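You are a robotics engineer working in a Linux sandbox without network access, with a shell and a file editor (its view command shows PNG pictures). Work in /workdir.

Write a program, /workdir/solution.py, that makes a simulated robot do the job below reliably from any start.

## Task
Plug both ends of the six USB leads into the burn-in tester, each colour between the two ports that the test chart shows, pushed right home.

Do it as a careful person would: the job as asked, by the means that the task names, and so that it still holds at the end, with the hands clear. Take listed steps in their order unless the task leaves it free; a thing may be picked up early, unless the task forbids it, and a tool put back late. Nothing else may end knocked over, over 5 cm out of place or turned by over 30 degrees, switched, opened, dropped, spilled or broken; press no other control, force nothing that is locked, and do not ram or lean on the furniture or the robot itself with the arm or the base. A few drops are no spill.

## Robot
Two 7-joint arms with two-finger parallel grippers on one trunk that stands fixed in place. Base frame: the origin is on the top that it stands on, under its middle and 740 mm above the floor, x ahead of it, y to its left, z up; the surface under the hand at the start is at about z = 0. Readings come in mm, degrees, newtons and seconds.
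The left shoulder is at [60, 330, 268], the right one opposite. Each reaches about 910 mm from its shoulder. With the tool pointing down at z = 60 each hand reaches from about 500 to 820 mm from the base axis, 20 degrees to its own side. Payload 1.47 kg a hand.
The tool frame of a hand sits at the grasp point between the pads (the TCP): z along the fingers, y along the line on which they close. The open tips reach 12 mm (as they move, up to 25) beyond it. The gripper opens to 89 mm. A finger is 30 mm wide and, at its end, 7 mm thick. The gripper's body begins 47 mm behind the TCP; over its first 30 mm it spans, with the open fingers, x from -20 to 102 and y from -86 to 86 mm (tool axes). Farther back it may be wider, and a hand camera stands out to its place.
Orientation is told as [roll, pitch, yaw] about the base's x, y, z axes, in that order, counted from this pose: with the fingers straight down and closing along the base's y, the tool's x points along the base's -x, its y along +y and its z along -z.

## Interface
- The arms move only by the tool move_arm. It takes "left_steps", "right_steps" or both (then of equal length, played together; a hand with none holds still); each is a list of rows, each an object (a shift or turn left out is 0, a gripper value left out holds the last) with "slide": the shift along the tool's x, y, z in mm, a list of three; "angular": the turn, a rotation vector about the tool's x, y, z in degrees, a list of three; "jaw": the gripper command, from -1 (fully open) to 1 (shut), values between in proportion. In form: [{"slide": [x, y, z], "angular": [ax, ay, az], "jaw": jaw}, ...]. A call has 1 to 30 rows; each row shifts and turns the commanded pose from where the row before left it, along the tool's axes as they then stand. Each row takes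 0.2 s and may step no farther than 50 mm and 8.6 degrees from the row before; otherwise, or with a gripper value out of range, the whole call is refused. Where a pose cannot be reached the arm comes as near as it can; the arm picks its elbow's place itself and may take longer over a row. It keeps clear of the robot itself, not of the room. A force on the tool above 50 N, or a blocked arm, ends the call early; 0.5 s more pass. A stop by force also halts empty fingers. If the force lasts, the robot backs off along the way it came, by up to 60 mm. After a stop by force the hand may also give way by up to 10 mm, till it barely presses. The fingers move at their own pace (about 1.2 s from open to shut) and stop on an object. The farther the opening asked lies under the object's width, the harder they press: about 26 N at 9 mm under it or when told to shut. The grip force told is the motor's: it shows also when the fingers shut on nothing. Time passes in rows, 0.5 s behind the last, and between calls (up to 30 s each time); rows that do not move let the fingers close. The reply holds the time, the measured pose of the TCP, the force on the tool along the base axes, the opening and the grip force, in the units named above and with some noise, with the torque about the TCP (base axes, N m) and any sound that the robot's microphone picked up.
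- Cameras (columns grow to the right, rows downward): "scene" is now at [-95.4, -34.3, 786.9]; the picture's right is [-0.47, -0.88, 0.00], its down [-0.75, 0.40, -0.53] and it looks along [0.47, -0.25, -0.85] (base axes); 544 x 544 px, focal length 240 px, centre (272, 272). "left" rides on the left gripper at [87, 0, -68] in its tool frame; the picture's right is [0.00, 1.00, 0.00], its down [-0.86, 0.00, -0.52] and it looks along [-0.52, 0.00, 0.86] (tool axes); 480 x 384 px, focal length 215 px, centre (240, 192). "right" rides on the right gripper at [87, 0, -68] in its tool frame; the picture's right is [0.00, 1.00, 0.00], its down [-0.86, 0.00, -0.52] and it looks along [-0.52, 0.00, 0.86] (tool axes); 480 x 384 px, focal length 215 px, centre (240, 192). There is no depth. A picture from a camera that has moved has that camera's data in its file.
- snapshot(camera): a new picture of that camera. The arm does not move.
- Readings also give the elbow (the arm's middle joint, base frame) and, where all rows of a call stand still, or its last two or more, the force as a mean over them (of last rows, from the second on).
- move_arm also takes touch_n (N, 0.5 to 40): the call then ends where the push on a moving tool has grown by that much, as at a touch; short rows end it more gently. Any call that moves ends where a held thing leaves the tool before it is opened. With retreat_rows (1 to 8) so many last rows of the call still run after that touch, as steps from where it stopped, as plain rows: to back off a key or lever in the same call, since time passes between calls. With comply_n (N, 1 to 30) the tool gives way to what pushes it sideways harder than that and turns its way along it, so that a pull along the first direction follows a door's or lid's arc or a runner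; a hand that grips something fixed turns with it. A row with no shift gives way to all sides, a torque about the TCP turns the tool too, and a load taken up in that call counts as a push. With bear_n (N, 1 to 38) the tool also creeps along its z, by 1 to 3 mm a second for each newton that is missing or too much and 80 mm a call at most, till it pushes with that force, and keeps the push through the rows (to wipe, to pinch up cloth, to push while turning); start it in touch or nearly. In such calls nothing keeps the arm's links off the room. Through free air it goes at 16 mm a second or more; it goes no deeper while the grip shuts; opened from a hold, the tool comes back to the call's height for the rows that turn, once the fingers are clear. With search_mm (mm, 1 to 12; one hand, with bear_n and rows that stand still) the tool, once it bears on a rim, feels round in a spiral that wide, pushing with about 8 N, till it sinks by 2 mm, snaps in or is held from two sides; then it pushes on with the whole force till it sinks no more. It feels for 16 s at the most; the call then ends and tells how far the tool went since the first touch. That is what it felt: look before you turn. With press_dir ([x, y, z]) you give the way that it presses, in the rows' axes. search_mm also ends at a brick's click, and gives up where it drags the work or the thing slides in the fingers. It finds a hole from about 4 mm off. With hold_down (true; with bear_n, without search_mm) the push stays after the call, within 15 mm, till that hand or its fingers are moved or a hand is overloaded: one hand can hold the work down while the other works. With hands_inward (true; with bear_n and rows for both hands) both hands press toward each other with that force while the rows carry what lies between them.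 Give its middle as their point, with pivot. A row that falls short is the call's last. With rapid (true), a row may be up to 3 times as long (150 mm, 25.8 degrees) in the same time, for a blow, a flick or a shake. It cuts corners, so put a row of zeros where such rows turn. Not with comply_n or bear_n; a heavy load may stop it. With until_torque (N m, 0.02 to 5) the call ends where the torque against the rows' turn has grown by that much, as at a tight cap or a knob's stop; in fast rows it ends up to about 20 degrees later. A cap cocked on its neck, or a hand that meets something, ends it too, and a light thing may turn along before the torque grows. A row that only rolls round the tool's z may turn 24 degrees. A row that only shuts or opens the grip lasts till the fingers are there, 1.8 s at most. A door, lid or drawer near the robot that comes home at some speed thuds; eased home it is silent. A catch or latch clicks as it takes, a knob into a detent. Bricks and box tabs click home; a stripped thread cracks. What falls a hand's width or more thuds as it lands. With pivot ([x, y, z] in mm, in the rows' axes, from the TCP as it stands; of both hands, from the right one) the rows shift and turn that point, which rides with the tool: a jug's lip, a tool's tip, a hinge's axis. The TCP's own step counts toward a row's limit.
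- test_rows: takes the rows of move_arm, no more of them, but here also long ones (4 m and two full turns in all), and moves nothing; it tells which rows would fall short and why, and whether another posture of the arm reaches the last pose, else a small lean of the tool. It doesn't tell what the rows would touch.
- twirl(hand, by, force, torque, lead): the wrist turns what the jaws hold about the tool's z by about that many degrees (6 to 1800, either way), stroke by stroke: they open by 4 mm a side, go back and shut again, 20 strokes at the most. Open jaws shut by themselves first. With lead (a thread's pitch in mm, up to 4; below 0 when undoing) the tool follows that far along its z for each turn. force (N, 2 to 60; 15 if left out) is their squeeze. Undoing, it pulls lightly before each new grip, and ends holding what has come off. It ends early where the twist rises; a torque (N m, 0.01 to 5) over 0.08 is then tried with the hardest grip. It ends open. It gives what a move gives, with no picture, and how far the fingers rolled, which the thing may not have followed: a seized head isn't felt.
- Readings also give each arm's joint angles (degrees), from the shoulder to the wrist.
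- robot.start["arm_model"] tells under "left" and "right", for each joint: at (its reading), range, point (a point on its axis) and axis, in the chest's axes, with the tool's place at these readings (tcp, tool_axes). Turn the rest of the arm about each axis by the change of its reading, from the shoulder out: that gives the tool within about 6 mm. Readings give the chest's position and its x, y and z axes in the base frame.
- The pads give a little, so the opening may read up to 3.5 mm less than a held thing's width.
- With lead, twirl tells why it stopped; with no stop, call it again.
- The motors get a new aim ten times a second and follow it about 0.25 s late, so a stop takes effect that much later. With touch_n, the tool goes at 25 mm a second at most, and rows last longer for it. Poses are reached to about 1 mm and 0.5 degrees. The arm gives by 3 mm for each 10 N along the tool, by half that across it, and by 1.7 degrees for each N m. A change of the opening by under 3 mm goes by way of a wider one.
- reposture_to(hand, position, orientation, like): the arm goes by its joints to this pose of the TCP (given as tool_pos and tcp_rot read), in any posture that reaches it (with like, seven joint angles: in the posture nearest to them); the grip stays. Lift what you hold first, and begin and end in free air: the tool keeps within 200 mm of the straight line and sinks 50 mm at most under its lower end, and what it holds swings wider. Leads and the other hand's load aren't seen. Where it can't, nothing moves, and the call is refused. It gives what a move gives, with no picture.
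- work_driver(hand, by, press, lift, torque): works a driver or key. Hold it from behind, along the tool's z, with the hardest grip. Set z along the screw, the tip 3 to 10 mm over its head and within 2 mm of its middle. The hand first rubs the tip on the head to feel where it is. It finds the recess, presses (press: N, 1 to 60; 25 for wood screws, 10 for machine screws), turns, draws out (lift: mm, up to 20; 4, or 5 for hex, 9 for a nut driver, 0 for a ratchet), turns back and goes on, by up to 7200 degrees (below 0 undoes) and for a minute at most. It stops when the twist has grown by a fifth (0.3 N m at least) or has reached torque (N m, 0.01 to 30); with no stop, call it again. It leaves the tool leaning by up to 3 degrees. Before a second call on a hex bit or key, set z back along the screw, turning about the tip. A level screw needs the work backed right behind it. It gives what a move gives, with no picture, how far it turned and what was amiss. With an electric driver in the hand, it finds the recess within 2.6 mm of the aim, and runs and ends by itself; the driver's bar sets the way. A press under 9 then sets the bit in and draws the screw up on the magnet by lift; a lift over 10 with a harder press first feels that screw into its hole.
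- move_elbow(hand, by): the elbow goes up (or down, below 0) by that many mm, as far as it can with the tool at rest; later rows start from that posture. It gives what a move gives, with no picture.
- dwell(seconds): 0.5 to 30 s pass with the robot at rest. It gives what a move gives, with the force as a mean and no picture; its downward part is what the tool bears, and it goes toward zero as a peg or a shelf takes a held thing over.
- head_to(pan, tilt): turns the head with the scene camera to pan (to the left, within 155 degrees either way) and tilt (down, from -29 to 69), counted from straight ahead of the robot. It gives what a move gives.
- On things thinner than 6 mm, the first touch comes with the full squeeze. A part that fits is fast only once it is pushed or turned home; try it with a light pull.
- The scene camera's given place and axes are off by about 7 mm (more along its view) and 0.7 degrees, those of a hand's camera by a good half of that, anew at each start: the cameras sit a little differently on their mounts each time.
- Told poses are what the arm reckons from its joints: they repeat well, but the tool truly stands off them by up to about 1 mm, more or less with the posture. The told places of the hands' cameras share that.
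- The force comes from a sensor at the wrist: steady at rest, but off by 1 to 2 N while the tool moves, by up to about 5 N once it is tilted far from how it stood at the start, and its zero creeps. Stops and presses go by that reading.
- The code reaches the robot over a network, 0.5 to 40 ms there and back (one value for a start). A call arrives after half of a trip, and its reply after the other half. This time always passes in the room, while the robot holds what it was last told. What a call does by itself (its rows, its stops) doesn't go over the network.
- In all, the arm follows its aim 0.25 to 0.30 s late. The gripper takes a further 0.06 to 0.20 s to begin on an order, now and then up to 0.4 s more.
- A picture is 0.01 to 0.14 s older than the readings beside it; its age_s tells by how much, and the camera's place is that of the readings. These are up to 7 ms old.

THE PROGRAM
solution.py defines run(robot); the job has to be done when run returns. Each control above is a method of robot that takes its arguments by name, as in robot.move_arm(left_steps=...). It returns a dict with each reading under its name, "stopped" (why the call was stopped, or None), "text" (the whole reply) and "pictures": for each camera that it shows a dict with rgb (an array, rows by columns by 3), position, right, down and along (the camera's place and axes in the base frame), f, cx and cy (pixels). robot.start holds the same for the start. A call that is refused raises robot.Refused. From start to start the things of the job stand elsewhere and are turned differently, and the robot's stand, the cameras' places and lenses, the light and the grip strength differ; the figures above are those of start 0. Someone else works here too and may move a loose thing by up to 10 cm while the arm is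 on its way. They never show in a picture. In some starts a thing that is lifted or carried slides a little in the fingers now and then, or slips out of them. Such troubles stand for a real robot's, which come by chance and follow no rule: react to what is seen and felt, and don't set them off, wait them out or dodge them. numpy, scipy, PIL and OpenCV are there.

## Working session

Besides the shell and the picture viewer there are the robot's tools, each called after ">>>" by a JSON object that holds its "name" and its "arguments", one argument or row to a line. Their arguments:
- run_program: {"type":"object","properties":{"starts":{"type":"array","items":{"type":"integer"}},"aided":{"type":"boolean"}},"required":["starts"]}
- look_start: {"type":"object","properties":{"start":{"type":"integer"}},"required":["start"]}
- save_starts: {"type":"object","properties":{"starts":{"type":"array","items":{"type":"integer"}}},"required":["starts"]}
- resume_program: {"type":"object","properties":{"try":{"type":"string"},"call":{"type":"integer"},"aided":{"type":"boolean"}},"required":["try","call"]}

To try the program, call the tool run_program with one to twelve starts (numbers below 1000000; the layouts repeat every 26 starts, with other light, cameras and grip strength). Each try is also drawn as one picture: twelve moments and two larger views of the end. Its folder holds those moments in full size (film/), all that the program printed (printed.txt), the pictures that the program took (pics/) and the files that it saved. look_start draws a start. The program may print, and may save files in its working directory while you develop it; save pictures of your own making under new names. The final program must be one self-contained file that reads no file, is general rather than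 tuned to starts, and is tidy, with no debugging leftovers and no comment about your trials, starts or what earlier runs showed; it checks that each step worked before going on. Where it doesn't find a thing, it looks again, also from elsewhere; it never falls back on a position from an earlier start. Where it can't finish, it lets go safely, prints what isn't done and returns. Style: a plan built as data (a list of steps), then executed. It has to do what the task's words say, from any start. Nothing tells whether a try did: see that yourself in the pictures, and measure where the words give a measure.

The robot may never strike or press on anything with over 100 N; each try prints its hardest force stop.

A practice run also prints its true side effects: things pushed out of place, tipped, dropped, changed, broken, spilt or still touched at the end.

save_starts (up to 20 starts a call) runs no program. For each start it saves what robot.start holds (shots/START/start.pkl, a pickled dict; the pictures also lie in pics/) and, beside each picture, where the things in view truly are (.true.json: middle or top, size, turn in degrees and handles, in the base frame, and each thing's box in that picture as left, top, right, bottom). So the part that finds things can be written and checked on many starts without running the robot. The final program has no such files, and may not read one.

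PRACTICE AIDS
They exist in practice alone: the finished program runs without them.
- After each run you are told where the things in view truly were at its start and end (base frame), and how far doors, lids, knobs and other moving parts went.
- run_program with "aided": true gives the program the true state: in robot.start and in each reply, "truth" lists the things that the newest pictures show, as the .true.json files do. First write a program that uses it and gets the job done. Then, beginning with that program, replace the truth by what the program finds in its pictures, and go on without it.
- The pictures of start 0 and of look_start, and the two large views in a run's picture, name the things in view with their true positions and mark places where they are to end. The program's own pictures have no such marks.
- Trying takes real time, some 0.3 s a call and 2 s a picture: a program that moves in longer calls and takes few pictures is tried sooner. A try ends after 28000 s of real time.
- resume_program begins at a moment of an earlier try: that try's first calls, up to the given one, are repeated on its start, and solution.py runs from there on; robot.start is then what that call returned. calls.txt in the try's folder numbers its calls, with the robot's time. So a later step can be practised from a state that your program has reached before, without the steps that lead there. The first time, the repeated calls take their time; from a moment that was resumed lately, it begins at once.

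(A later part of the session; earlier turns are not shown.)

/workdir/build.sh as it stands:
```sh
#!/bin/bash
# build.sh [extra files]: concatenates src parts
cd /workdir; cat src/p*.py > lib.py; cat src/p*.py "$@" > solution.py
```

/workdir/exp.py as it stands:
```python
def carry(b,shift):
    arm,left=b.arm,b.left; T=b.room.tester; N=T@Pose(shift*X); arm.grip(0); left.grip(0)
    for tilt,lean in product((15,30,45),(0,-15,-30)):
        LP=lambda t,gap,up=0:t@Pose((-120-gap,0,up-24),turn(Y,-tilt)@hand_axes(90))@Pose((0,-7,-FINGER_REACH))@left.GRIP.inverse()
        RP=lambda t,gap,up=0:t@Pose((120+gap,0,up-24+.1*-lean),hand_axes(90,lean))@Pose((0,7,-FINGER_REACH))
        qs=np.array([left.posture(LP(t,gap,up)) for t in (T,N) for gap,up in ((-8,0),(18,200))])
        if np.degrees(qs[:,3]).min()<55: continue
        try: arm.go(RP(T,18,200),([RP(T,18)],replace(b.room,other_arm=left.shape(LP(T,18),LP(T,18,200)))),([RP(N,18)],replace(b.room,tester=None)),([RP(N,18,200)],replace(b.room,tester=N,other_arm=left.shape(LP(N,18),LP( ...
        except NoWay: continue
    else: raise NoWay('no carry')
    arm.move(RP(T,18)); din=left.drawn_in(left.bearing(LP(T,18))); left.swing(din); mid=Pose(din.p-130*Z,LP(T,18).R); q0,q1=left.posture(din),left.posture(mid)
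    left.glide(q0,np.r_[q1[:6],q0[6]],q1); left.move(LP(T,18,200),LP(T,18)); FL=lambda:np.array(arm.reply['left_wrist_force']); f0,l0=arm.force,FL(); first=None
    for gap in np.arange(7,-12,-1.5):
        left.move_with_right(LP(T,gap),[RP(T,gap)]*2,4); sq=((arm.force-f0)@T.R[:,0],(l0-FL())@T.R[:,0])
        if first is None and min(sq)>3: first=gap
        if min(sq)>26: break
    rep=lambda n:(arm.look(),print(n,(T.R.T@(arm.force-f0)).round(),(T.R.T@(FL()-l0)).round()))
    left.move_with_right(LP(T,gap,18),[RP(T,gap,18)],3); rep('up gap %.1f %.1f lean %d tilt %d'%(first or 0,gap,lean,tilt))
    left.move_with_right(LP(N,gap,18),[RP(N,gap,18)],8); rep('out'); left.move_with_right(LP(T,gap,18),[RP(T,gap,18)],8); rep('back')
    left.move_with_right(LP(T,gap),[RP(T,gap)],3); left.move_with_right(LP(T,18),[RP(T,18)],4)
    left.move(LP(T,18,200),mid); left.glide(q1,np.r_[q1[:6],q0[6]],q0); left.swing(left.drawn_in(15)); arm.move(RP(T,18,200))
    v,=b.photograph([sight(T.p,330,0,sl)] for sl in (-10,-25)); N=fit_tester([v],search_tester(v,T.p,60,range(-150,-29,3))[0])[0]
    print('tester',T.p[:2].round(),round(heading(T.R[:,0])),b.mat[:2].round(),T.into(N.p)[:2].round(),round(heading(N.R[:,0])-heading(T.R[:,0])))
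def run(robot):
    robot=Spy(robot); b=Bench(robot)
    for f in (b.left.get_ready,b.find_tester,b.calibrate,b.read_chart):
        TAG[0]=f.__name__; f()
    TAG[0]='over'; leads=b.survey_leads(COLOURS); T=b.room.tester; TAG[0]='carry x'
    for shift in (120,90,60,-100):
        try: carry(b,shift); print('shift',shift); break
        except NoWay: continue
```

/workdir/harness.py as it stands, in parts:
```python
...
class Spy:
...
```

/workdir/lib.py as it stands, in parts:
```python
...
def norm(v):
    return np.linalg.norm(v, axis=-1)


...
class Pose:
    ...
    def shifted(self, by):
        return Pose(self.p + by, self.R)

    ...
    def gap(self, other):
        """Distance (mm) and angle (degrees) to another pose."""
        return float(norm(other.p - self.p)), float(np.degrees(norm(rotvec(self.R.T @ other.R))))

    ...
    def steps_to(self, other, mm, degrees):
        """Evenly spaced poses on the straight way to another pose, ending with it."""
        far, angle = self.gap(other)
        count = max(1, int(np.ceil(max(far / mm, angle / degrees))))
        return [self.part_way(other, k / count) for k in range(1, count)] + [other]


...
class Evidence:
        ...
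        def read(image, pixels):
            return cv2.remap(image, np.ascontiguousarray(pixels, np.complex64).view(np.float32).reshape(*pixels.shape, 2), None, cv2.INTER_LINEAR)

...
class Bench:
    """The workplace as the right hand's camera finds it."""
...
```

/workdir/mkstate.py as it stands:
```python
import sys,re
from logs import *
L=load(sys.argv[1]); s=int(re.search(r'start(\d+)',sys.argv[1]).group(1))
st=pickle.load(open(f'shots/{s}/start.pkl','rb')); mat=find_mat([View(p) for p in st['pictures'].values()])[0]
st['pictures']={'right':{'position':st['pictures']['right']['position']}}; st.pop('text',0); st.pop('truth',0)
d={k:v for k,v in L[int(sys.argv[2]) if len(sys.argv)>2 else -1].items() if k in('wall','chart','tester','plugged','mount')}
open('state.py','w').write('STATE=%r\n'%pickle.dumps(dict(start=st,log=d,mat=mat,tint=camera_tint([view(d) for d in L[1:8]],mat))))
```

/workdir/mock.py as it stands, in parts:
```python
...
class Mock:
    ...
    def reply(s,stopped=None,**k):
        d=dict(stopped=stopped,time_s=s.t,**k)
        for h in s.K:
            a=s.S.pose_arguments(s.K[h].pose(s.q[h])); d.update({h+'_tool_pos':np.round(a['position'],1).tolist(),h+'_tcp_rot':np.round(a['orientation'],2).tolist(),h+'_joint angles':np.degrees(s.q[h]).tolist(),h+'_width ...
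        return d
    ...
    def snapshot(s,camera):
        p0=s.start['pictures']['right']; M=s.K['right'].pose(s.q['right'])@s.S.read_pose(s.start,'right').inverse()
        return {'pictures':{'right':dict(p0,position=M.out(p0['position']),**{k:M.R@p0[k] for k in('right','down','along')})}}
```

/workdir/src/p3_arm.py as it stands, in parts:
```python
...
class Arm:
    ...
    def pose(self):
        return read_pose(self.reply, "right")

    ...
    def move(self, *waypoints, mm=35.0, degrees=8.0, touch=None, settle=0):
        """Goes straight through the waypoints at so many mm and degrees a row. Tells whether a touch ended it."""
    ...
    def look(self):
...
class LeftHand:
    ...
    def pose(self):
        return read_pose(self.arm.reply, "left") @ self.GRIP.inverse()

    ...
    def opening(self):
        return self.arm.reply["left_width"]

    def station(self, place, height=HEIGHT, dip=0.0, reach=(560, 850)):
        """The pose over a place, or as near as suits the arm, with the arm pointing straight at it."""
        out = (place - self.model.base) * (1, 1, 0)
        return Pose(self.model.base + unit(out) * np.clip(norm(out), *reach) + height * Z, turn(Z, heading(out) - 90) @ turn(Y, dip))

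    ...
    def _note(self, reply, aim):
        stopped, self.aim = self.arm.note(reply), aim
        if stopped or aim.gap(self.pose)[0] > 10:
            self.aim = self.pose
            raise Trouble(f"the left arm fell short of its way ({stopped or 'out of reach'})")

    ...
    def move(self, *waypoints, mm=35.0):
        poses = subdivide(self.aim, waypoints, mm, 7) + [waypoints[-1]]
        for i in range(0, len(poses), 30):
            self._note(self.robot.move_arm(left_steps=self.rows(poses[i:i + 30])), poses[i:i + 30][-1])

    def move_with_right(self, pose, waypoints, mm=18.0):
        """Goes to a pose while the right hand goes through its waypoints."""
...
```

>>> {"name": "run_program", "arguments": {
  "starts": [6,12,15,16,21,22,23,24,25,4],
  "aided": true
}}

```text
start 6: the program crashed; ended at 118 s after 76 calls; force stops 0; side effects: lt tester is still touched; picture: runs/022_start6/film.png
truly, at the start (base frame, mm): red usb lead middle [308.0, -240.0, 2.0]; red wide plug middle [450.0, -248.0, 4.0], turned -93.0 degrees; red slim plug middle [168.0, -234.0, 4.0], turned -93.0 degrees; yellow usb lead middle [265.0, -567.0, 2.0]; yellow wide plug middle [407.0, -579.0, 4.0], turned -95.0 degrees; yellow slim plug middle [126.0, -556.0, 4.0], turned -95.0 degrees; green usb lead middle [209.0, -134.0, 2.0]; green wide plug middle [350.0, -153.0, 4.0], turned -98.0 degrees; green slim plug middle [71.0, -115.0, 4.0], turned -98.0 degrees; blue usb lead middle [233.0, -689.0, 2.0]; blue wide plug middle [375.0, -675.0, 4.0], turned -84.0 degrees; blue slim plug middle [94.0, -703.0, 4.0], turned -84.0 degrees; white usb lead middle [398.0, -180.0, 2.0]; white wide plug middle [540.0, -171.0, 4.0], turned -86.0 degrees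; white slim plug middle [259.0, -189.0, 4.0], turned -87.0 degrees; black usb lead middle [296.0, -524.0, 2.0]
truly, at the end (base frame, mm): red usb lead middle [308.0, -240.0, 2.0]; red wide plug middle [450.0, -248.0, 4.0], turned -93.0 degrees; red slim plug middle [168.0, -234.0, 4.0], turned -93.0 degrees; yellow usb lead middle [265.0, -567.0, 2.0]; yellow wide plug middle [407.0, -579.0, 4.0], turned -95.0 degrees; green usb lead middle [209.0, -134.0, 2.0]; green wide plug middle [350.0, -153.0, 4.0], turned -98.0 degrees; green slim plug middle [71.0, -115.0, 4.0], turned -98.0 degrees; blue usb lead middle [233.0, -689.0, 2.0]; blue slim plug middle [94.0, -703.0, 4.0], turned -84.0 degrees; white usb lead middle [398.0, -180.0, 2.0]; white wide plug middle [540.0, -171.0, 4.0], turned -86.0 degrees; white slim plug middle [259.0, -189.0, 4.0], turned -87.0 degrees; black usb lead middle [296.0, -524.0, 2.0]; burn-in tester middle [294.0, -370.0, 26.0], turned -88.0 degrees; heat guard middle [325.0, -51.0, 24.0], turned -90.0 degrees
Traceback (most recent call last):
  File "solution.py", line 1382, in run
    try: carry(b,shift); print('shift',shift); break
         ~~~~~^^^^^^^^^
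  File "solution.py", line 1366, in carry
    left.move_with_right(LP(T,gap),[RP(T,gap)]*2,4); sq=((arm.force-f0)@T.R[:,0],(l0-FL())@T.R[:,0])
    ~~~~~~~~~~~~~~~~~~~~^^^^^^^^^^^^^^^^^^^^^^^^^^^
  File "solution.py", line 669, in move_with_right
    self._note(reply, left[i:i + 30][-1])
    ~~~~~~~~~~^^^^^^^^^^^^^^^^^^^^^^^^^^^
  File "solution.py", line 651, in _note
    raise Trouble(f"the left arm fell short of its way ({stopped or 'out of reach'})")
<run_path>.Trouble: the left arm fell short of its way (out of reach)

start 12: the program crashed; ended at 106 s after 69 calls; force stops 0; side effects: lt tester is still touched; picture: runs/022_start12/film.png
truly, at the start (base frame, mm): red usb lead middle [323.0, -60.0, 2.0]; red wide plug middle [464.0, -39.0, 4.0], turned -83.0 degrees; red slim plug middle [188.0, -93.0, 4.0], turned -73.0 degrees; yellow usb lead middle [322.0, -387.0, 3.0]; yellow wide plug middle [455.0, -425.0, 4.0], turned -92.0 degrees; yellow slim plug middle [197.0, -329.0, 4.0], turned -110.0 degrees; green usb lead middle [354.0, 72.0, 2.0]; green wide plug middle [496.0, 70.0, 4.0], turned -90.0 degrees; green slim plug middle [215.0, 73.0, 4.0], turned -90.0 degrees; blue usb lead middle [322.0, -367.0, 2.0]; blue wide plug middle [464.0, -382.0, 4.0], turned -102.0 degrees; white usb lead middle [387.0, 5.0, 2.0]; white wide plug middle [529.0, -6.0, 4.0], turned -94.0 degrees; white slim plug middle [248.0, 15.0, 4.0], turned -94.0 degrees; black usb lead middle [384.0, -346.0, 4.0]; black wide plug middle [522.0, -312.0, 4.0], turned -74.0 degrees
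truly, at the end (base frame, mm): red usb lead middle [323.0, -60.0, 2.0]; red wide plug middle [464.0, -39.0, 4.0], turned -83.0 degrees; red slim plug middle [188.0, -93.0, 4.0], turned -73.0 degrees; yellow usb lead middle [322.0, -387.0, 3.0]; yellow slim plug middle [197.0, -329.0, 4.0], turned -110.0 degrees; green usb lead middle [354.0, 72.0, 2.0]; green wide plug middle [496.0, 70.0, 4.0], turned -90.0 degrees; green slim plug middle [215.0, 73.0, 4.0], turned -90.0 degrees; blue usb lead middle [322.0, -367.0, 2.0]; blue slim plug middle [183.0, -370.0, 4.0], turned -84.0 degrees; white usb lead middle [387.0, 5.0, 2.0]; white wide plug middle [529.0, -6.0, 4.0], turned -94.0 degrees; white slim plug middle [248.0, 15.0, 4.0], turned -94.0 degrees; black usb lead middle [384.0, -346.0, 4.0]; black wide plug middle [522.0, -312.0, 4.0], turned -74.0 degrees; black slim plug middle [257.0, -397.0, 4.0], turned -59.0 degrees
Traceback (most recent call last):
  File "solution.py", line 1382, in run
    try: carry(b,shift); print('shift',shift); break
         ~~~~~^^^^^^^^^
  File "solution.py", line 1366, in carry
    left.move_with_right(LP(T,gap),[RP(T,gap)]*2,4); sq=((arm.force-f0)@T.R[:,0],(l0-FL())@T.R[:,0])
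    ~~~~~~~~~~~~~~~~~~~~^^^^^^^^^^^^^^^^^^^^^^^^^^^
  File "solution.py", line 669, in move_with_right
    self._note(reply, left[i:i + 30][-1])
    ~~~~~~~~~~^^^^^^^^^^^^^^^^^^^^^^^^^^^
  File "solution.py", line 651, in _note
    raise Trouble(f"the left arm fell short of its way ({stopped or 'out of reach'})")
<run_path>.Trouble: the left arm fell short of its way (out of reach)

start 15: the program crashed; ended at 148 s after 94 calls; force stops 0; side effects: lt tester is still touched; picture: runs/022_start15/film.png
truly, at the start (base frame, mm): red usb lead middle [250.0, -293.0, 2.0]; red wide plug middle [384.0, -342.0, 4.0], turned -110.0 degrees; yellow wide plug middle [284.0, -541.0, 5.0], turned -75.0 degrees; green usb lead middle [218.0, -54.0, 2.0]; green wide plug middle [356.0, -90.0, 4.0], turned -105.0 degrees; blue usb lead middle [265.0, -572.0, 3.0]; white usb lead middle [252.0, -213.0, 2.0]; white wide plug middle [388.0, -253.0, 4.0], turned -105.0 degrees; black wide plug middle [348.0, -505.0, 4.0], turned -109.0 degrees; test chart middle [569.0, -349.0, 133.0], turned -89.0 degrees; plug-in lamp holder middle [345.0, -1.0, 39.0], turned -90.0 degrees; small round bulb middle [415.0, -1.0, 44.0], turned -90.0 degrees; burn-in tester middle [271.0, -329.0, 26.0], turned -84.0 degrees; heat guard middle [275.0, -1.0, 24.0], turned -90.0 degrees; lamp parts block middle [345.0, -1.0, 14.0], turned -90.0 degrees; plug nest middle [330.0, 83.0, 6.0], turned -95.0 degrees
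truly, at the end (base frame, mm): red usb lead middle [250.0, -292.0, 2.0]; red wide plug middle [384.0, -342.0, 4.0], turned -112.0 degrees; yellow usb lead middle [145.0, -553.0, 3.0]; yellow wide plug middle [284.0, -541.0, 5.0], turned -75.0 degrees; green usb lead middle [218.0, -54.0, 2.0]; green wide plug middle [356.0, -90.0, 4.0], turned -105.0 degrees; blue usb lead middle [265.0, -572.0, 3.0]; blue slim plug middle [134.0, -592.0, 4.0], turned -62.0 degrees; white usb lead middle [252.0, -213.0, 2.0]; white wide plug middle [388.0, -253.0, 4.0], turned -105.0 degrees; black usb lead middle [214.0, -458.0, 2.0]; black wide plug middle [348.0, -505.0, 4.0], turned -109.0 degrees; burn-in tester middle [272.0, -328.0, 27.0], turned -83.0 degrees; heat guard middle [275.0, -1.0, 24.0], turned -90.0 degrees; yoke thumb nut middle [180.0, -1.0, 8.0], turned -90.0 degrees; plug-in lamp holder middle [345.0, -1.0, 39.0], turned -90.0 degrees
Traceback (most recent call last):
  File "solution.py", line 1382, in run
    try: carry(b,shift); print('shift',shift); break
         ~~~~~^^^^^^^^^
  File "solution.py", line 1366, in carry
    left.move_with_right(LP(T,gap),[RP(T,gap)]*2,4); sq=((arm.force-f0)@T.R[:,0],(l0-FL())@T.R[:,0])
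    ~~~~~~~~~~~~~~~~~~~~^^^^^^^^^^^^^^^^^^^^^^^^^^^
  File "solution.py", line 669, in move_with_right
    self._note(reply, left[i:i + 30][-1])
    ~~~~~~~~~~^^^^^^^^^^^^^^^^^^^^^^^^^^^
  File "solution.py", line 651, in _note
    raise Trouble(f"the left arm fell short of its way ({stopped or 'out of reach'})")
<run_path>.Trouble: the left arm fell short of its way (out of reach)

start 16: the program crashed; ended at 105 s after 64 calls; force stops 0; side effects: lt tester is still touched; picture: runs/022_start16/film.png
truly, at the start (base frame, mm): red usb lead middle [295.0, -128.0, 2.0]; red wide plug middle [436.0, -111.0, 4.0], turned -83.0 degrees; red slim plug middle [156.0, -144.0, 4.0], turned -83.0 degrees; yellow usb lead middle [301.0, -517.0, 2.0]; yellow wide plug middle [443.0, -535.0, 4.0], turned -97.0 degrees; yellow slim plug middle [163.0, -499.0, 4.0], turned -97.0 degrees; green usb lead middle [444.0, -8.0, 2.0]; green wide plug middle [579.0, 36.0, 4.0], turned -69.0 degrees; green slim plug middle [309.0, -43.0, 4.0], turned -74.0 degrees; blue usb lead middle [419.0, -559.0, 2.0]; blue wide plug middle [561.0, -575.0, 4.0], turned -96.0 degrees; blue slim plug middle [281.0, -544.0, 4.0], turned -96.0 degrees; white usb lead middle [355.0, -70.0, 2.0]; white wide plug middle [497.0, -59.0, 4.0], turned -85.0 degrees; white slim plug middle [216.0, -82.0, 4.0], turned -85.0 degrees; black usb lead middle [318.0, -374.0, 2.0]
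truly, at the end (base frame, mm): red usb lead middle [295.0, -128.0, 2.0]; red wide plug middle [436.0, -111.0, 4.0], turned -83.0 degrees; red slim plug middle [156.0, -144.0, 4.0], turned -83.0 degrees; yellow usb lead middle [301.0, -517.0, 2.0]; yellow slim plug middle [163.0, -499.0, 4.0], turned -97.0 degrees; green usb lead middle [444.0, -8.0, 2.0]; green wide plug middle [579.0, 36.0, 4.0], turned -69.0 degrees; green slim plug middle [309.0, -43.0, 4.0], turned -74.0 degrees; blue usb lead middle [419.0, -559.0, 2.0]; blue slim plug middle [281.0, -544.0, 4.0], turned -96.0 degrees; white usb lead middle [355.0, -70.0, 2.0]; white wide plug middle [497.0, -59.0, 4.0], turned -85.0 degrees; white slim plug middle [216.0, -82.0, 4.0], turned -85.0 degrees; black usb lead middle [318.0, -373.0, 2.0]; black wide plug middle [454.0, -332.0, 4.0], turned -73.0 degrees; burn-in tester middle [323.0, -287.0, 26.0], turned -106.0 degrees
Traceback (most recent call last):
  File "solution.py", line 1382, in run
    try: carry(b,shift); print('shift',shift); break
         ~~~~~^^^^^^^^^
  File "solution.py", line 1366, in carry
    left.move_with_right(LP(T,gap),[RP(T,gap)]*2,4); sq=((arm.force-f0)@T.R[:,0],(l0-FL())@T.R[:,0])
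    ~~~~~~~~~~~~~~~~~~~~^^^^^^^^^^^^^^^^^^^^^^^^^^^
  File "solution.py", line 669, in move_with_right
    self._note(reply, left[i:i + 30][-1])
    ~~~~~~~~~~^^^^^^^^^^^^^^^^^^^^^^^^^^^
  File "solution.py", line 651, in _note
    raise Trouble(f"the left arm fell short of its way ({stopped or 'out of reach'})")
<run_path>.Trouble: the left arm fell short of its way (out of reach)

start 21: the program crashed; ended at 89 s after 55 calls; force stops 0; side effects: lt tester is still touched; picture: runs/022_start21/film.png
truly, at the start (base frame, mm): red usb lead middle [292.0, -106.0, 3.0]; red wide plug middle [426.0, -60.0, 5.0], turned -73.0 degrees; red slim plug middle [161.0, -152.0, 4.0], turned -71.0 degrees; yellow usb lead middle [320.0, -479.0, 2.0]; yellow wide plug middle [462.0, -485.0, 4.0], turned -92.0 degrees; green usb lead middle [371.0, -94.0, 2.0]; green wide plug middle [502.0, -38.0, 4.0], turned -69.0 degrees; green slim plug middle [245.0, -152.0, 4.0], turned -66.0 degrees; blue usb lead middle [461.0, -586.0, 2.0]; blue wide plug middle [603.0, -596.0, 4.0], turned -94.0 degrees; blue slim plug middle [322.0, -576.0, 4.0], turned -94.0 degrees; white usb lead middle [431.0, -83.0, 3.0]; white wide plug middle [572.0, -98.0, 4.0], turned -96.0 degrees; white slim plug middle [292.0, -67.0, 4.0], turned -96.0 degrees; black usb lead middle [253.0, -456.0, 2.0]; black wide plug middle [395.0, -471.0, 4.0], turned -96.0 degrees
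truly, at the end (base frame, mm): red usb lead middle [292.0, -106.0, 3.0]; red wide plug middle [426.0, -60.0, 5.0], turned -73.0 degrees; red slim plug middle [161.0, -152.0, 4.0], turned -71.0 degrees; yellow usb lead middle [320.0, -479.0, 2.0]; yellow wide plug middle [462.0, -485.0, 4.0], turned -92.0 degrees; yellow slim plug middle [181.0, -473.0, 4.0], turned -92.0 degrees; green usb lead middle [371.0, -94.0, 2.0]; green wide plug middle [502.0, -38.0, 4.0], turned -69.0 degrees; green slim plug middle [245.0, -152.0, 4.0], turned -66.0 degrees; blue slim plug middle [322.0, -576.0, 4.0], turned -94.0 degrees; white usb lead middle [431.0, -83.0, 3.0]; white wide plug middle [572.0, -98.0, 4.0], turned -96.0 degrees; white slim plug middle [292.0, -67.0, 4.0], turned -96.0 degrees; black usb lead middle [253.0, -456.0, 2.0]; black wide plug middle [395.0, -471.0, 4.0], turned -96.0 degrees; burn-in tester middle [349.0, -284.0, 25.0], turned -96.0 degrees
Traceback (most recent call last):
  File "solution.py", line 1382, in run
    try: carry(b,shift); print('shift',shift); break
         ~~~~~^^^^^^^^^
  File "solution.py", line 1366, in carry
    left.move_with_right(LP(T,gap),[RP(T,gap)]*2,4); sq=((arm.force-f0)@T.R[:,0],(l0-FL())@T.R[:,0])
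    ~~~~~~~~~~~~~~~~~~~~^^^^^^^^^^^^^^^^^^^^^^^^^^^
  File "solution.py", line 669, in move_with_right
    self._note(reply, left[i:i + 30][-1])
    ~~~~~~~~~~^^^^^^^^^^^^^^^^^^^^^^^^^^^
  File "solution.py", line 651, in _note
    raise Trouble(f"the left arm fell short of its way ({stopped or 'out of reach'})")
<run_path>.Trouble: the left arm fell short of its way (out of reach)

start 22: the program crashed; ended at 113 s after 75 calls; force stops 0; side effects: lt tester is still touched; picture: runs/022_start22/film.png
truly, at the start (base frame, mm): red usb lead middle [251.0, -225.0, 2.0]; red wide plug middle [392.0, -207.0, 4.0], turned -83.0 degrees; red slim plug middle [113.0, -243.0, 4.0], turned -83.0 degrees; yellow usb lead middle [269.0, -546.0, 2.0]; yellow wide plug middle [399.0, -605.0, 4.0], turned -114.0 degrees; yellow slim plug middle [142.0, -489.0, 4.0], turned -114.0 degrees; green usb lead middle [333.0, -114.0, 2.0]; green wide plug middle [474.0, -137.0, 4.0], turned -99.0 degrees; green slim plug middle [195.0, -92.0, 4.0], turned -99.0 degrees; blue usb lead middle [308.0, -691.0, 2.0]; blue wide plug middle [450.0, -701.0, 4.0], turned -94.0 degrees; blue slim plug middle [168.0, -681.0, 4.0], turned -94.0 degrees; white usb lead middle [385.0, -184.0, 2.0]; white wide plug middle [525.0, -210.0, 4.0], turned -100.0 degrees; white slim plug middle [248.0, -159.0, 4.0], turned -100.0 degrees; black usb lead middle [244.0, -593.0, 4.0]
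truly, at the end (base frame, mm): red usb lead middle [251.0, -225.0, 2.0]; red wide plug middle [392.0, -207.0, 4.0], turned -83.0 degrees; red slim plug middle [113.0, -243.0, 4.0], turned -83.0 degrees; yellow usb lead middle [269.0, -546.0, 2.0]; yellow slim plug middle [142.0, -489.0, 4.0], turned -114.0 degrees; green usb lead middle [333.0, -114.0, 2.0]; green wide plug middle [474.0, -137.0, 4.0], turned -99.0 degrees; green slim plug middle [195.0, -92.0, 4.0], turned -99.0 degrees; white usb lead middle [385.0, -184.0, 2.0]; white wide plug middle [525.0, -210.0, 4.0], turned -100.0 degrees; black usb lead middle [244.0, -593.0, 4.0]; black wide plug middle [382.0, -558.0, 5.0], turned -77.0 degrees; black slim plug middle [109.0, -629.0, 4.0], turned -75.0 degrees; burn-in tester middle [340.0, -390.0, 25.0], turned -120.0 degrees; plug-in lamp holder middle [395.0, -51.0, 39.0], turned -90.0 degrees; lamp parts block middle [395.0, -51.0, 14.0], turned -90.0 degrees
Traceback (most recent call last):
  File "solution.py", line 1382, in run
    try: carry(b,shift); print('shift',shift); break
         ~~~~~^^^^^^^^^
  File "solution.py", line 1366, in carry
    left.move_with_right(LP(T,gap),[RP(T,gap)]*2,4); sq=((arm.force-f0)@T.R[:,0],(l0-FL())@T.R[:,0])
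    ~~~~~~~~~~~~~~~~~~~~^^^^^^^^^^^^^^^^^^^^^^^^^^^
  File "solution.py", line 669, in move_with_right
    self._note(reply, left[i:i + 30][-1])
    ~~~~~~~~~~^^^^^^^^^^^^^^^^^^^^^^^^^^^
  File "solution.py", line 651, in _note
    raise Trouble(f"the left arm fell short of its way ({stopped or 'out of reach'})")
<run_path>.Trouble: the left arm fell short of its way (out of reach)

start 23: the program crashed; ended at 108 s after 68 calls; force stops 0; side effects: lt tester is still touched; picture: runs/022_start23/film.png
truly, at the start (base frame, mm): red usb lead middle [349.0, -142.0, 2.0]; red wide plug middle [490.0, -118.0, 4.0], turned -80.0 degrees; red slim plug middle [212.0, -166.0, 4.0], turned -80.0 degrees; yellow usb lead middle [303.0, -467.0, 4.0]; yellow wide plug middle [433.0, -511.0, 4.0], turned -93.0 degrees; yellow slim plug middle [183.0, -398.0, 4.0], turned -117.0 degrees; green usb lead middle [439.0, 1.0, 2.0]; green wide plug middle [582.0, 6.0, 4.0], turned -88.0 degrees; green slim plug middle [300.0, -3.0, 4.0], turned -88.0 degrees; blue usb lead middle [387.0, -530.0, 2.0]; blue wide plug middle [529.0, -529.0, 4.0], turned -90.0 degrees; white usb lead middle [361.0, -56.0, 2.0]; white wide plug middle [504.0, -61.0, 4.0], turned -92.0 degrees; white slim plug middle [222.0, -51.0, 4.0], turned -92.0 degrees; black usb lead middle [291.0, -444.0, 2.0]; black wide plug middle [434.0, -451.0, 4.0], turned -100.0 degrees
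truly, at the end (base frame, mm): red usb lead middle [349.0, -142.0, 2.0]; red wide plug middle [490.0, -118.0, 4.0], turned -80.0 degrees; red slim plug middle [212.0, -166.0, 4.0], turned -80.0 degrees; yellow usb lead middle [303.0, -467.0, 4.0]; yellow wide plug middle [433.0, -511.0, 4.0], turned -93.0 degrees; yellow slim plug middle [183.0, -398.0, 4.0], turned -117.0 degrees; green usb lead middle [439.0, 1.0, 2.0]; green wide plug middle [582.0, 6.0, 4.0], turned -88.0 degrees; green slim plug middle [300.0, -3.0, 4.0], turned -88.0 degrees; blue usb lead middle [387.0, -530.0, 2.0]; blue wide plug middle [529.0, -529.0, 4.0], turned -90.0 degrees; white usb lead middle [361.0, -56.0, 2.0]; white wide plug middle [504.0, -61.0, 4.0], turned -92.0 degrees; white slim plug middle [222.0, -51.0, 4.0], turned -92.0 degrees; black usb lead middle [291.0, -444.0, 2.0]; black wide plug middle [434.0, -451.0, 4.0], turned -100.0 degrees
Traceback (most recent call last):
  File "solution.py", line 1382, in run
    try: carry(b,shift); print('shift',shift); break
         ~~~~~^^^^^^^^^
  File "solution.py", line 1366, in carry
    left.move_with_right(LP(T,gap),[RP(T,gap)]*2,4); sq=((arm.force-f0)@T.R[:,0],(l0-FL())@T.R[:,0])
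    ~~~~~~~~~~~~~~~~~~~~^^^^^^^^^^^^^^^^^^^^^^^^^^^
  File "solution.py", line 669, in move_with_right
    self._note(reply, left[i:i + 30][-1])
    ~~~~~~~~~~^^^^^^^^^^^^^^^^^^^^^^^^^^^
  File "solution.py", line 651, in _note
    raise Trouble(f"the left arm fell short of its way ({stopped or 'out of reach'})")
<run_path>.Trouble: the left arm fell short of its way (out of reach)

start 24: the program crashed; ended at 112 s after 73 calls; force stops 0; side effects: lt tester is still touched; picture: runs/022_start24/film.png
truly, at the start (base frame, mm): red usb lead middle [249.0, 29.0, 2.0]; red wide plug middle [385.0, -15.0, 4.0], turned -108.0 degrees; red slim plug middle [117.0, 72.0, 4.0], turned -108.0 degrees; yellow usb lead middle [340.0, -358.0, 2.0]; yellow wide plug middle [482.0, -353.0, 4.0], turned -89.0 degrees; yellow slim plug middle [201.0, -364.0, 4.0], turned -90.0 degrees; green usb lead middle [319.0, 110.0, 2.0]; green wide plug middle [461.0, 115.0, 4.0], turned -88.0 degrees; green slim plug middle [180.0, 105.0, 4.0], turned -88.0 degrees; blue usb lead middle [361.0, -425.0, 2.0]; blue wide plug middle [503.0, -431.0, 4.0], turned -92.0 degrees; blue slim plug middle [222.0, -419.0, 4.0], turned -92.0 degrees; white usb lead middle [430.0, 88.0, 2.0]; white wide plug middle [572.0, 92.0, 4.0], turned -89.0 degrees; white slim plug middle [290.0, 85.0, 4.0], turned -89.0 degrees; black usb lead middle [285.0, -359.0, 4.0]
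truly, at the end (base frame, mm): red usb lead middle [249.0, 29.0, 2.0]; red wide plug middle [385.0, -15.0, 4.0], turned -108.0 degrees; red slim plug middle [117.0, 72.0, 4.0], turned -108.0 degrees; yellow usb lead middle [340.0, -358.0, 2.0]; yellow wide plug middle [482.0, -353.0, 4.0], turned -89.0 degrees; yellow slim plug middle [201.0, -364.0, 4.0], turned -90.0 degrees; green usb lead middle [319.0, 110.0, 2.0]; green wide plug middle [461.0, 115.0, 4.0], turned -88.0 degrees; green slim plug middle [180.0, 105.0, 4.0], turned -88.0 degrees; blue usb lead middle [361.0, -425.0, 2.0]; blue wide plug middle [503.0, -431.0, 4.0], turned -92.0 degrees; blue slim plug middle [222.0, -419.0, 4.0], turned -92.0 degrees; white usb lead middle [430.0, 88.0, 2.0]; white wide plug middle [572.0, 92.0, 4.0], turned -89.0 degrees; white slim plug middle [290.0, 85.0, 4.0], turned -89.0 degrees; black usb lead middle [285.0, -359.0, 4.0]
Traceback (most recent call last):
  File "solution.py", line 1382, in run
    try: carry(b,shift); print('shift',shift); break
         ~~~~~^^^^^^^^^
  File "solution.py", line 1366, in carry
    left.move_with_right(LP(T,gap),[RP(T,gap)]*2,4); sq=((arm.force-f0)@T.R[:,0],(l0-FL())@T.R[:,0])
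    ~~~~~~~~~~~~~~~~~~~~^^^^^^^^^^^^^^^^^^^^^^^^^^^
  File "solution.py", line 669, in move_with_right
    self._note(reply, left[i:i + 30][-1])
    ~~~~~~~~~~^^^^^^^^^^^^^^^^^^^^^^^^^^^
  File "solution.py", line 651, in _note
    raise Trouble(f"the left arm fell short of its way ({stopped or 'out of reach'})")
<run_path>.Trouble: the left arm fell short of its way (out of reach)

start 25: the program crashed; ended at 133 s after 88 calls; force stops 0; side effects: lt tester is still touched; picture: runs/022_start25/film.png
truly, at the start (base frame, mm): red usb lead middle [257.0, -195.0, 2.0]; red wide plug middle [399.0, -181.0, 4.0], turned -84.0 degrees; yellow wide plug middle [305.0, -582.0, 4.0], turned -91.0 degrees; green usb lead middle [171.0, -123.0, 2.0]; green wide plug middle [303.0, -72.0, 4.0], turned -70.0 degrees; green slim plug middle [39.0, -167.0, 4.0], turned -73.0 degrees; blue usb lead middle [252.0, -592.0, 2.0]; blue wide plug middle [395.0, -587.0, 4.0], turned -88.0 degrees; white usb lead middle [233.0, -114.0, 4.0]; white wide plug middle [374.0, -126.0, 4.0], turned -90.0 degrees; white slim plug middle [95.0, -100.0, 4.0], turned -93.0 degrees; black usb lead middle [210.0, -484.0, 2.0]; black wide plug middle [350.0, -509.0, 4.0], turned -100.0 degrees; test chart middle [558.0, -387.0, 133.0], turned -90.0 degrees; small round bulb middle [415.0, -1.0, 44.0], turned -90.0 degrees; plug-in lamp holder middle [345.0, -1.0, 39.0], turned -90.0 degrees
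truly, at the end (base frame, mm): red usb lead middle [257.0, -195.0, 2.0]; red wide plug middle [399.0, -181.0, 4.0], turned -84.0 degrees; yellow usb lead middle [163.0, -577.0, 2.0]; yellow wide plug middle [305.0, -582.0, 4.0], turned -91.0 degrees; green usb lead middle [171.0, -123.0, 2.0]; green wide plug middle [303.0, -72.0, 4.0], turned -70.0 degrees; green slim plug middle [39.0, -167.0, 4.0], turned -73.0 degrees; blue usb lead middle [252.0, -592.0, 2.0]; blue wide plug middle [395.0, -587.0, 4.0], turned -88.0 degrees; white usb lead middle [233.0, -114.0, 4.0]; white wide plug middle [374.0, -126.0, 4.0], turned -90.0 degrees; white slim plug middle [95.0, -100.0, 4.0], turned -93.0 degrees; black usb lead middle [210.0, -484.0, 2.0]; black wide plug middle [350.0, -509.0, 4.0], turned -100.0 degrees; burn-in tester middle [294.0, -343.0, 29.0], turned -71.0 degrees; heat guard middle [275.0, -1.0, 24.0], turned -90.0 degrees
Traceback (most recent call last):
  File "solution.py", line 1382, in run
    try: carry(b,shift); print('shift',shift); break
         ~~~~~^^^^^^^^^
  File "solution.py", line 1370, in carry
    left.move_with_right(LP(T,gap,18),[RP(T,gap,18)],3); rep('up gap %.1f %.1f lean %d tilt %d'%(first or 0,gap,lean,tilt))
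    ~~~~~~~~~~~~~~~~~~~~^^^^^^^^^^^^^^^^^^^^^^^^^^^^^^^
  File "solution.py", line 669, in move_with_right
    self._note(reply, left[i:i + 30][-1])
    ~~~~~~~~~~^^^^^^^^^^^^^^^^^^^^^^^^^^^
  File "solution.py", line 651, in _note
    raise Trouble(f"the left arm fell short of its way ({stopped or 'out of reach'})")
<run_path>.Trouble: the left arm fell short of its way (out of reach)

start 4: the program crashed; ended at 133 s after 88 calls; force stops 0; side effects: lt tester is still touched; picture: runs/022_start4/film.png
truly, at the start (base frame, mm): red usb lead middle [269.0, -394.0, 2.0]; red wide plug middle [408.0, -364.0, 4.0], turned -78.0 degrees; red slim plug middle [133.0, -424.0, 4.0], turned -78.0 degrees; yellow usb lead middle [227.0, -697.0, 3.0]; yellow wide plug middle [369.0, -682.0, 4.0], turned -86.0 degrees; yellow slim plug middle [89.0, -717.0, 4.0], turned -82.0 degrees; green usb lead middle [220.0, -172.0, 2.0]; green wide plug middle [363.0, -174.0, 4.0], turned -91.0 degrees; green slim plug middle [81.0, -171.0, 4.0], turned -91.0 degrees; blue usb lead middle [189.0, -693.0, 2.0]; blue wide plug middle [320.0, -746.0, 4.0], turned -108.0 degrees; blue slim plug middle [59.0, -647.0, 4.0], turned -100.0 degrees; white usb lead middle [178.0, -242.0, 2.0]; white wide plug middle [320.0, -235.0, 4.0], turned -87.0 degrees; white slim plug middle [38.0, -250.0, 4.0], turned -87.0 degrees; black usb lead middle [284.0, -563.0, 2.0]
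truly, at the end (base frame, mm): red usb lead middle [269.0, -394.0, 2.0]; red wide plug middle [408.0, -364.0, 4.0], turned -78.0 degrees; yellow usb lead middle [227.0, -697.0, 3.0]; yellow wide plug middle [369.0, -682.0, 4.0], turned -86.0 degrees; yellow slim plug middle [89.0, -717.0, 4.0], turned -82.0 degrees; green usb lead middle [220.0, -172.0, 2.0]; green wide plug middle [363.0, -174.0, 4.0], turned -91.0 degrees; green slim plug middle [81.0, -171.0, 4.0], turned -91.0 degrees; blue usb lead middle [189.0, -693.0, 2.0]; blue slim plug middle [59.0, -647.0, 4.0], turned -100.0 degrees; white usb lead middle [178.0, -242.0, 2.0]; white wide plug middle [320.0, -235.0, 4.0], turned -87.0 degrees; white slim plug middle [38.0, -250.0, 4.0], turned -87.0 degrees; black usb lead middle [284.0, -563.0, 2.0]; burn-in tester middle [247.0, -447.0, 27.0], turned -89.0 degrees; heat guard middle [275.0, -101.0, 24.0], turned -90.0 degrees
Traceback (most recent call last):
  File "solution.py", line 1382, in run
    try: carry(b,shift); print('shift',shift); break
         ~~~~~^^^^^^^^^
  File "solution.py", line 1366, in carry
    left.move_with_right(LP(T,gap),[RP(T,gap)]*2,4); sq=((arm.force-f0)@T.R[:,0],(l0-FL())@T.R[:,0])
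    ~~~~~~~~~~~~~~~~~~~~^^^^^^^^^^^^^^^^^^^^^^^^^^^
  File "solution.py", line 669, in move_with_right
    self._note(reply, left[i:i + 30][-1])
    ~~~~~~~~~~^^^^^^^^^^^^^^^^^^^^^^^^^^^
  File "solution.py", line 651, in _note
    raise Trouble(f"the left arm fell short of its way ({stopped or 'out of reach'})")
<run_path>.Trouble: the left arm fell short of its way (out of reach)
```

```bash
cd /workdir; for s in 21 25; do tail -13 runs/022_start$s/trace.txt | sed -E "s/.*-> //; s/ q \[[^]]*\]//; s/, /,/g" | cut -c1-170; echo; done
```

```text
[332.8,-429.6,51.2] [-0.3,-0.2,173.8] F [0.2,0.0,0.2] w 0.0 L [305.2,-39.9,396.1] [0.3,0.4,0.7] 0.0 [45,-15,5,108,12,76,28]   
[332.8,-429.6,51.2] [-0.3,-0.2,173.8] F [0.2,-0.1,0.1] w 0.0 L [305.0,-39.1,396.3] [0.3,0.3,0.7] 0.0 [43,-15,7,108,13,77,42]   
[332.8,-429.6,51.3] [-0.3,-0.2,173.8] F [0.3,-0.1,0.1] w 0.0 L [365.3,-135.0,47.9] [0.3,0.3,0.6] 0.0 [46,26,9,119,14,25,35]   
[334.0,-418.8,51.1] [-0.3,-0.2,173.8] F [0.1,-0.5,0.2] w 0.0 L [363.6,-146.5,47.8] [0.2,0.5,0.6] 0.0 [47,27,9,117,14,26,36]   
[334.3,-418.4,51.1] [-0.3,-0.2,173.6] F [-2.3,-4.8,0.4] w 0.0 L [364.0,-147.7,47.9] [0.3,0.6,0.8] 0.0 [47,27,9,117,14,26,37]   
[334.2,-418.4,51.1] [-0.2,-0.1,173.5] F [-2.3,-10.2,-1.0] w 0.0 L [363.6,-148.6,47.9] [0.3,0.4,0.9] 0.0 [47,27,9,117,14,26,37]   
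[334.2,-418.4,51.1] [-0.1,-0.1,173.4] F [-3.3,-13.4,-1.0] w 0.0 L [363.5,-149.8,47.7] [-0.4,2.8,1.3] 0.0 [48,28,9,116,14,26,37]   
[334.1,-417.6,51.2] [0.1,-0.1,173.4] F [-2.4,-16.5,-1.3] w 0.0 L [363.9,-149.4,47.7] [-0.4,5.6,0.9] 0.0 [48,28,8,116,13,26,37]   
[334.1,-417.5,51.3] [0.1,0.0,173.3] F [-4.1,-20.8,-1.6] w 0.0 L [363.9,-149.3,47.7] [-0.8,8.1,2.1] 0.0 [48,28,8,116,13,26,37]   
[334.6,-416.5,51.4] [0.1,0.0,173.3] F [-3.7,-25.3,-2.5] w 0.0 L [364.5,-148.7,47.3] [-0.8,12.0,3.4] 0.0 [48,28,8,116,13,26,37]   
[334.6,-416.5,51.4] [0.1,0.0,173.2] F [-4.3,-28.7,-2.8] w 0.0 L [364.5,-148.8,47.3] [-2.2,16.3,5.3] 0.0 [48,28,8,116,13,27,38]   
[334.6,-416.5,51.4] [0.2,0.0,173.2] F [-5.9,-31.5,-2.8] w 0.0 L [364.5,-148.8,47.4] [-2.2,18.0,5.9] 0.0 [48,28,8,116,13,27,38]   
[334.5,-415.4,51.2] [0.2,0.1,173.1] F [-6.2,-36.4,-3.2] w 0.0 L [365.3,-148.1,47.1] [-2.9,21.7,7.1] 0.0 [48,28,8,116,13,27,38]   

[339.9,-484.8,52.5] [0.2,0.3,-161.9] F [0.2,0.0,-0.3] w 0.0 L [207.2,-80.8,395.8] [0.0,0.2,-0.4] 0.0 [41,-22,23,114,11,72,80]   
[339.9,-484.8,52.5] [0.2,0.3,-161.9] F [0.0,0.1,0.0] w 0.0 L [247.7,-203.8,47.9] [-0.2,-0.2,-0.1] 0.0 [50,28,20,120,-23,20,105]   
[337.0,-474.6,52.7] [0.2,0.3,-161.9] F [0.6,0.0,0.1] w 0.0 L [250.8,-214.6,48.4] [-0.1,0.2,-0.3] 0.0 [50,29,20,117,-23,21,105]   
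[337.0,-473.5,52.6] [0.2,0.3,-161.9] F [-0.1,-1.8,-0.2] w 0.0 L [251.7,-215.3,48.7] [-0.1,0.0,-0.2] 0.0 [50,29,20,117,-23,22,105]   
[336.9,-473.5,52.6] [0.4,0.4,-162.0] F [1.1,-6.6,-1.9] w 0.0 L [252.6,-217.4,48.7] [-0.2,0.0,-0.2] 0.0 [50,30,20,116,-23,22,105]   
[336.9,-473.5,52.7] [0.5,0.4,-162.1] F [0.9,-10.3,-2.8] w 0.0 L [252.6,-217.8,48.6] [-0.7,3.0,1.3] 0.0 [50,30,20,116,-23,22,105]   
[336.9,-473.5,52.7] [0.6,0.5,-162.1] F [2.0,-12.0,-4.0] w 0.0 L [252.6,-217.9,48.6] [-2.0,5.5,2.5] 0.0 [50,30,20,116,-23,22,105]   
[336.9,-473.4,52.8] [0.7,0.6,-162.1] F [3.0,-17.4,-6.2] w 0.0 L [252.6,-217.9,48.7] [-2.8,9.1,4.1] 0.0 [50,30,20,116,-23,22,105]   
[337.5,-473.0,52.8] [0.9,0.7,-162.1] F [4.4,-20.4,-8.1] w 0.0 L [252.5,-217.8,48.5] [-3.7,12.8,5.4] 0.0 [50,30,20,116,-23,23,105]   
[337.6,-472.5,53.6] [1.0,0.8,-162.2] F [5.2,-24.1,-8.5] w 0.0 L [252.5,-217.7,48.4] [-6.0,17.1,7.6] 0.0 [50,30,20,116,-23,23,104]   
[337.7,-472.5,53.7] [1.1,0.9,-162.2] F [5.6,-26.0,-8.2] w 0.0 L [252.5,-217.7,48.5] [-6.7,20.4,9.4] 0.0 [50,30,20,116,-22,23,104]   
[338.3,-472.3,54.2] [1.2,1.0,-162.2] F [5.5,-29.3,-8.1] w 0.0 L [252.5,-217.7,48.5] [-8.4,26.0,12.1] 0.0 [50,30,20,116,-22,24,104]   
[335.6,-467.7,69.2] [1.2,0.7,-162.0] F [5.4,-17.8,-10.5] w 0.0 L [251.2,-213.7,50.5] [-5.5,16.9,-11.9] 0.0 [50,30,21,115,-21,26,103]   
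```

```bash
cd /workdir && export OMP_NUM_THREADS=1 OPENBLAS_NUM_THREADS=1 && python - <<'EOF'
s=open('src/p3_arm.py').read()
s=s.replace("if stopped or aim.gap(self.pose)[0] > 10:","if stopped or aim.gap(self.pose)[0] > 10 + norm(self.force):")
s=s.replace('''        return self.arm.reply["left_width"]
''','''        return self.arm.reply["left_width"]

    @property
    def force(self):
        return np.array(self.arm.reply["left_wrist_force"])
''')
open('src/p3_arm.py','w').write(s)
s=open('exp.py').read()
a=s.index(" FL=lambda"); b=s.index("    left.move(LP(T,18,200),mid)")
s=s[:a]+''' f0=arm.force-left.force; lag=np.zeros((2,3)); up=lambda t,z:t.shifted(z*Z)
    way=[T]*3+[up(T,8),up(T,18),up(T,18)]+up(T,18).steps_to(up(N,18),25,5)+up(N,18).steps_to(up(T,18),25,5)+[up(T,8),up(T,0),up(T,-3),up(T,-3)]
    for k,t in enumerate(way):
        goals=LP(t,5),RP(t,6); left.move_with_right(goals[0].shifted(lag[0]),[goals[1].shifted(lag[1])]*2,5); u=t.R[:,0]
        miss=np.array([goals[0].p-left.pose.p,goals[1].p-arm.pose.p]); sq=(arm.force-left.force-f0)@u/2
        with open('carry.txt','a') as o: print(k,miss.round().ravel(),round(sq),left.force.round(),arm.force.round(),file=o)
        miss-=np.outer([1,-1],u)*((miss[0]-miss[1])@u/2-.35*(25-sq)); lag+=.8*miss
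        if k in (5,10,15): arm.look(); robot.snapshot(camera='scene'); print(TRUTH.pop('burn-in tester',{}).get('foot_top_z'))
    left.move_with_right(LP(T,18),[RP(T,18)],4)
'''+s[b:]
s=s[:s.index('def run')]+'''def run(robot):
    robot=Spy(robot); b=Bench(robot)
    for f in (b.left.get_ready,b.find_tester,b.calibrate):
        TAG[0]=f.__name__; f()
    TAG[0]='carry x'
    try: carry(b,120)
    except Trouble as e: print(e)
'''
open('exp.py','w').write(s)
EOF
./build.sh harness.py exp.py && python t_mock.py 4 | tail -3
```

```text
NameError: name 'robot' is not defined
```

>>> {"name": "run_program", "arguments": {
  "starts": [4,9],
  "aided": true
}}

```text
start 4: the program crashed; ended at 76 s after 48 calls; force stops 0; side effects: lt tester is still touched; picture: runs/023_start4/film.png
truly, at the start (base frame, mm): red usb lead middle [269.0, -394.0, 2.0]; red wide plug middle [408.0, -364.0, 4.0], turned -78.0 degrees; red slim plug middle [133.0, -424.0, 4.0], turned -78.0 degrees; yellow usb lead middle [227.0, -697.0, 3.0]; yellow wide plug middle [369.0, -682.0, 4.0], turned -86.0 degrees; yellow slim plug middle [89.0, -717.0, 4.0], turned -82.0 degrees; green usb lead middle [220.0, -172.0, 2.0]; green wide plug middle [363.0, -174.0, 4.0], turned -91.0 degrees; green slim plug middle [81.0, -171.0, 4.0], turned -91.0 degrees; blue usb lead middle [189.0, -693.0, 2.0]; blue wide plug middle [320.0, -746.0, 4.0], turned -108.0 degrees; blue slim plug middle [59.0, -647.0, 4.0], turned -100.0 degrees; white usb lead middle [178.0, -242.0, 2.0]; white wide plug middle [320.0, -235.0, 4.0], turned -87.0 degrees; white slim plug middle [38.0, -250.0, 4.0], turned -87.0 degrees; black usb lead middle [284.0, -563.0, 2.0]
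truly, at the end (base frame, mm): red usb lead middle [269.0, -395.0, 2.0]; red wide plug middle [408.0, -364.0, 4.0], turned -78.0 degrees; yellow usb lead middle [227.0, -697.0, 3.0]; yellow wide plug middle [369.0, -682.0, 4.0], turned -86.0 degrees; yellow slim plug middle [89.0, -717.0, 4.0], turned -82.0 degrees; green usb lead middle [220.0, -172.0, 2.0]; green wide plug middle [363.0, -174.0, 4.0], turned -91.0 degrees; green slim plug middle [81.0, -171.0, 4.0], turned -91.0 degrees; blue usb lead middle [189.0, -693.0, 2.0]; blue slim plug middle [59.0, -647.0, 4.0], turned -100.0 degrees; white usb lead middle [178.0, -242.0, 2.0]; white wide plug middle [320.0, -235.0, 4.0], turned -87.0 degrees; white slim plug middle [38.0, -250.0, 4.0], turned -87.0 degrees; black usb lead middle [284.0, -564.0, 2.0]; black wide plug middle [426.0, -569.0, 4.0], turned -93.0 degrees; burn-in tester middle [246.0, -449.0, 27.0], turned -90.0 degrees
Traceback (most recent call last):
  File "solution.py", line 1385, in run
    try: carry(b,120)
         ~~~~~^^^^^^^
  File "solution.py", line 1375, in carry
    if k in (5,10,15): arm.look(); robot.snapshot(camera='scene'); print(TRUTH.pop('burn-in tester',{}).get('foot_top_z'))
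                                   ^^^^^
NameError: name 'robot' is not defined

start 9: the program crashed; ended at 98 s after 59 calls; force stops 0; side effects: lt tester is still touched; picture: runs/023_start9/film.png
truly, at the start (base frame, mm): red usb lead middle [302.0, -106.0, 2.0]; red wide plug middle [442.0, -80.0, 4.0], turned -80.0 degrees; red slim plug middle [165.0, -131.0, 4.0], turned -80.0 degrees; yellow usb lead middle [278.0, -405.0, 4.0]; yellow wide plug middle [408.0, -347.0, 4.0], turned -69.0 degrees; green usb lead middle [294.0, 66.0, 2.0]; green wide plug middle [431.0, 103.0, 4.0], turned -75.0 degrees; green slim plug middle [159.0, 29.0, 4.0], turned -75.0 degrees; blue usb lead middle [311.0, -402.0, 2.0]; blue wide plug middle [451.0, -424.0, 4.0], turned -93.0 degrees; white usb lead middle [463.0, 17.0, 2.0]; white wide plug middle [604.0, 37.0, 4.0], turned -82.0 degrees; white slim plug middle [325.0, -3.0, 4.0], turned -82.0 degrees; black usb lead middle [307.0, -289.0, 2.0]; black wide plug middle [443.0, -248.0, 4.0], turned -73.0 degrees; black slim plug middle [174.0, -329.0, 4.0], turned -74.0 degrees
truly, at the end (base frame, mm): red usb lead middle [302.0, -106.0, 2.0]; red wide plug middle [442.0, -80.0, 4.0], turned -80.0 degrees; red slim plug middle [165.0, -131.0, 4.0], turned -80.0 degrees; yellow usb lead middle [278.0, -405.0, 4.0]; yellow wide plug middle [408.0, -347.0, 4.0], turned -69.0 degrees; yellow slim plug middle [149.0, -458.0, 4.0], turned -73.0 degrees; green usb lead middle [294.0, 66.0, 2.0]; green wide plug middle [431.0, 103.0, 4.0], turned -75.0 degrees; green slim plug middle [159.0, 29.0, 4.0], turned -75.0 degrees; blue usb lead middle [311.0, -402.0, 2.0]; blue wide plug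 middle [451.0, -424.0, 4.0], turned -93.0 degrees; blue slim plug middle [175.0, -373.0, 4.0], turned -99.0 degrees; white usb lead middle [463.0, 17.0, 2.0]; white wide plug middle [604.0, 37.0, 4.0], turned -82.0 degrees; white slim plug middle [325.0, -3.0, 4.0], turned -82.0 degrees; black usb lead middle [308.0, -291.0, 2.0]
Traceback (most recent call last):
  File "solution.py", line 1385, in run
    try: carry(b,120)
         ~~~~~^^^^^^^
  File "solution.py", line 1375, in carry
    if k in (5,10,15): arm.look(); robot.snapshot(camera='scene'); print(TRUTH.pop('burn-in tester',{}).get('foot_top_z'))
                                   ^^^^^
NameError: name 'robot' is not defined
```

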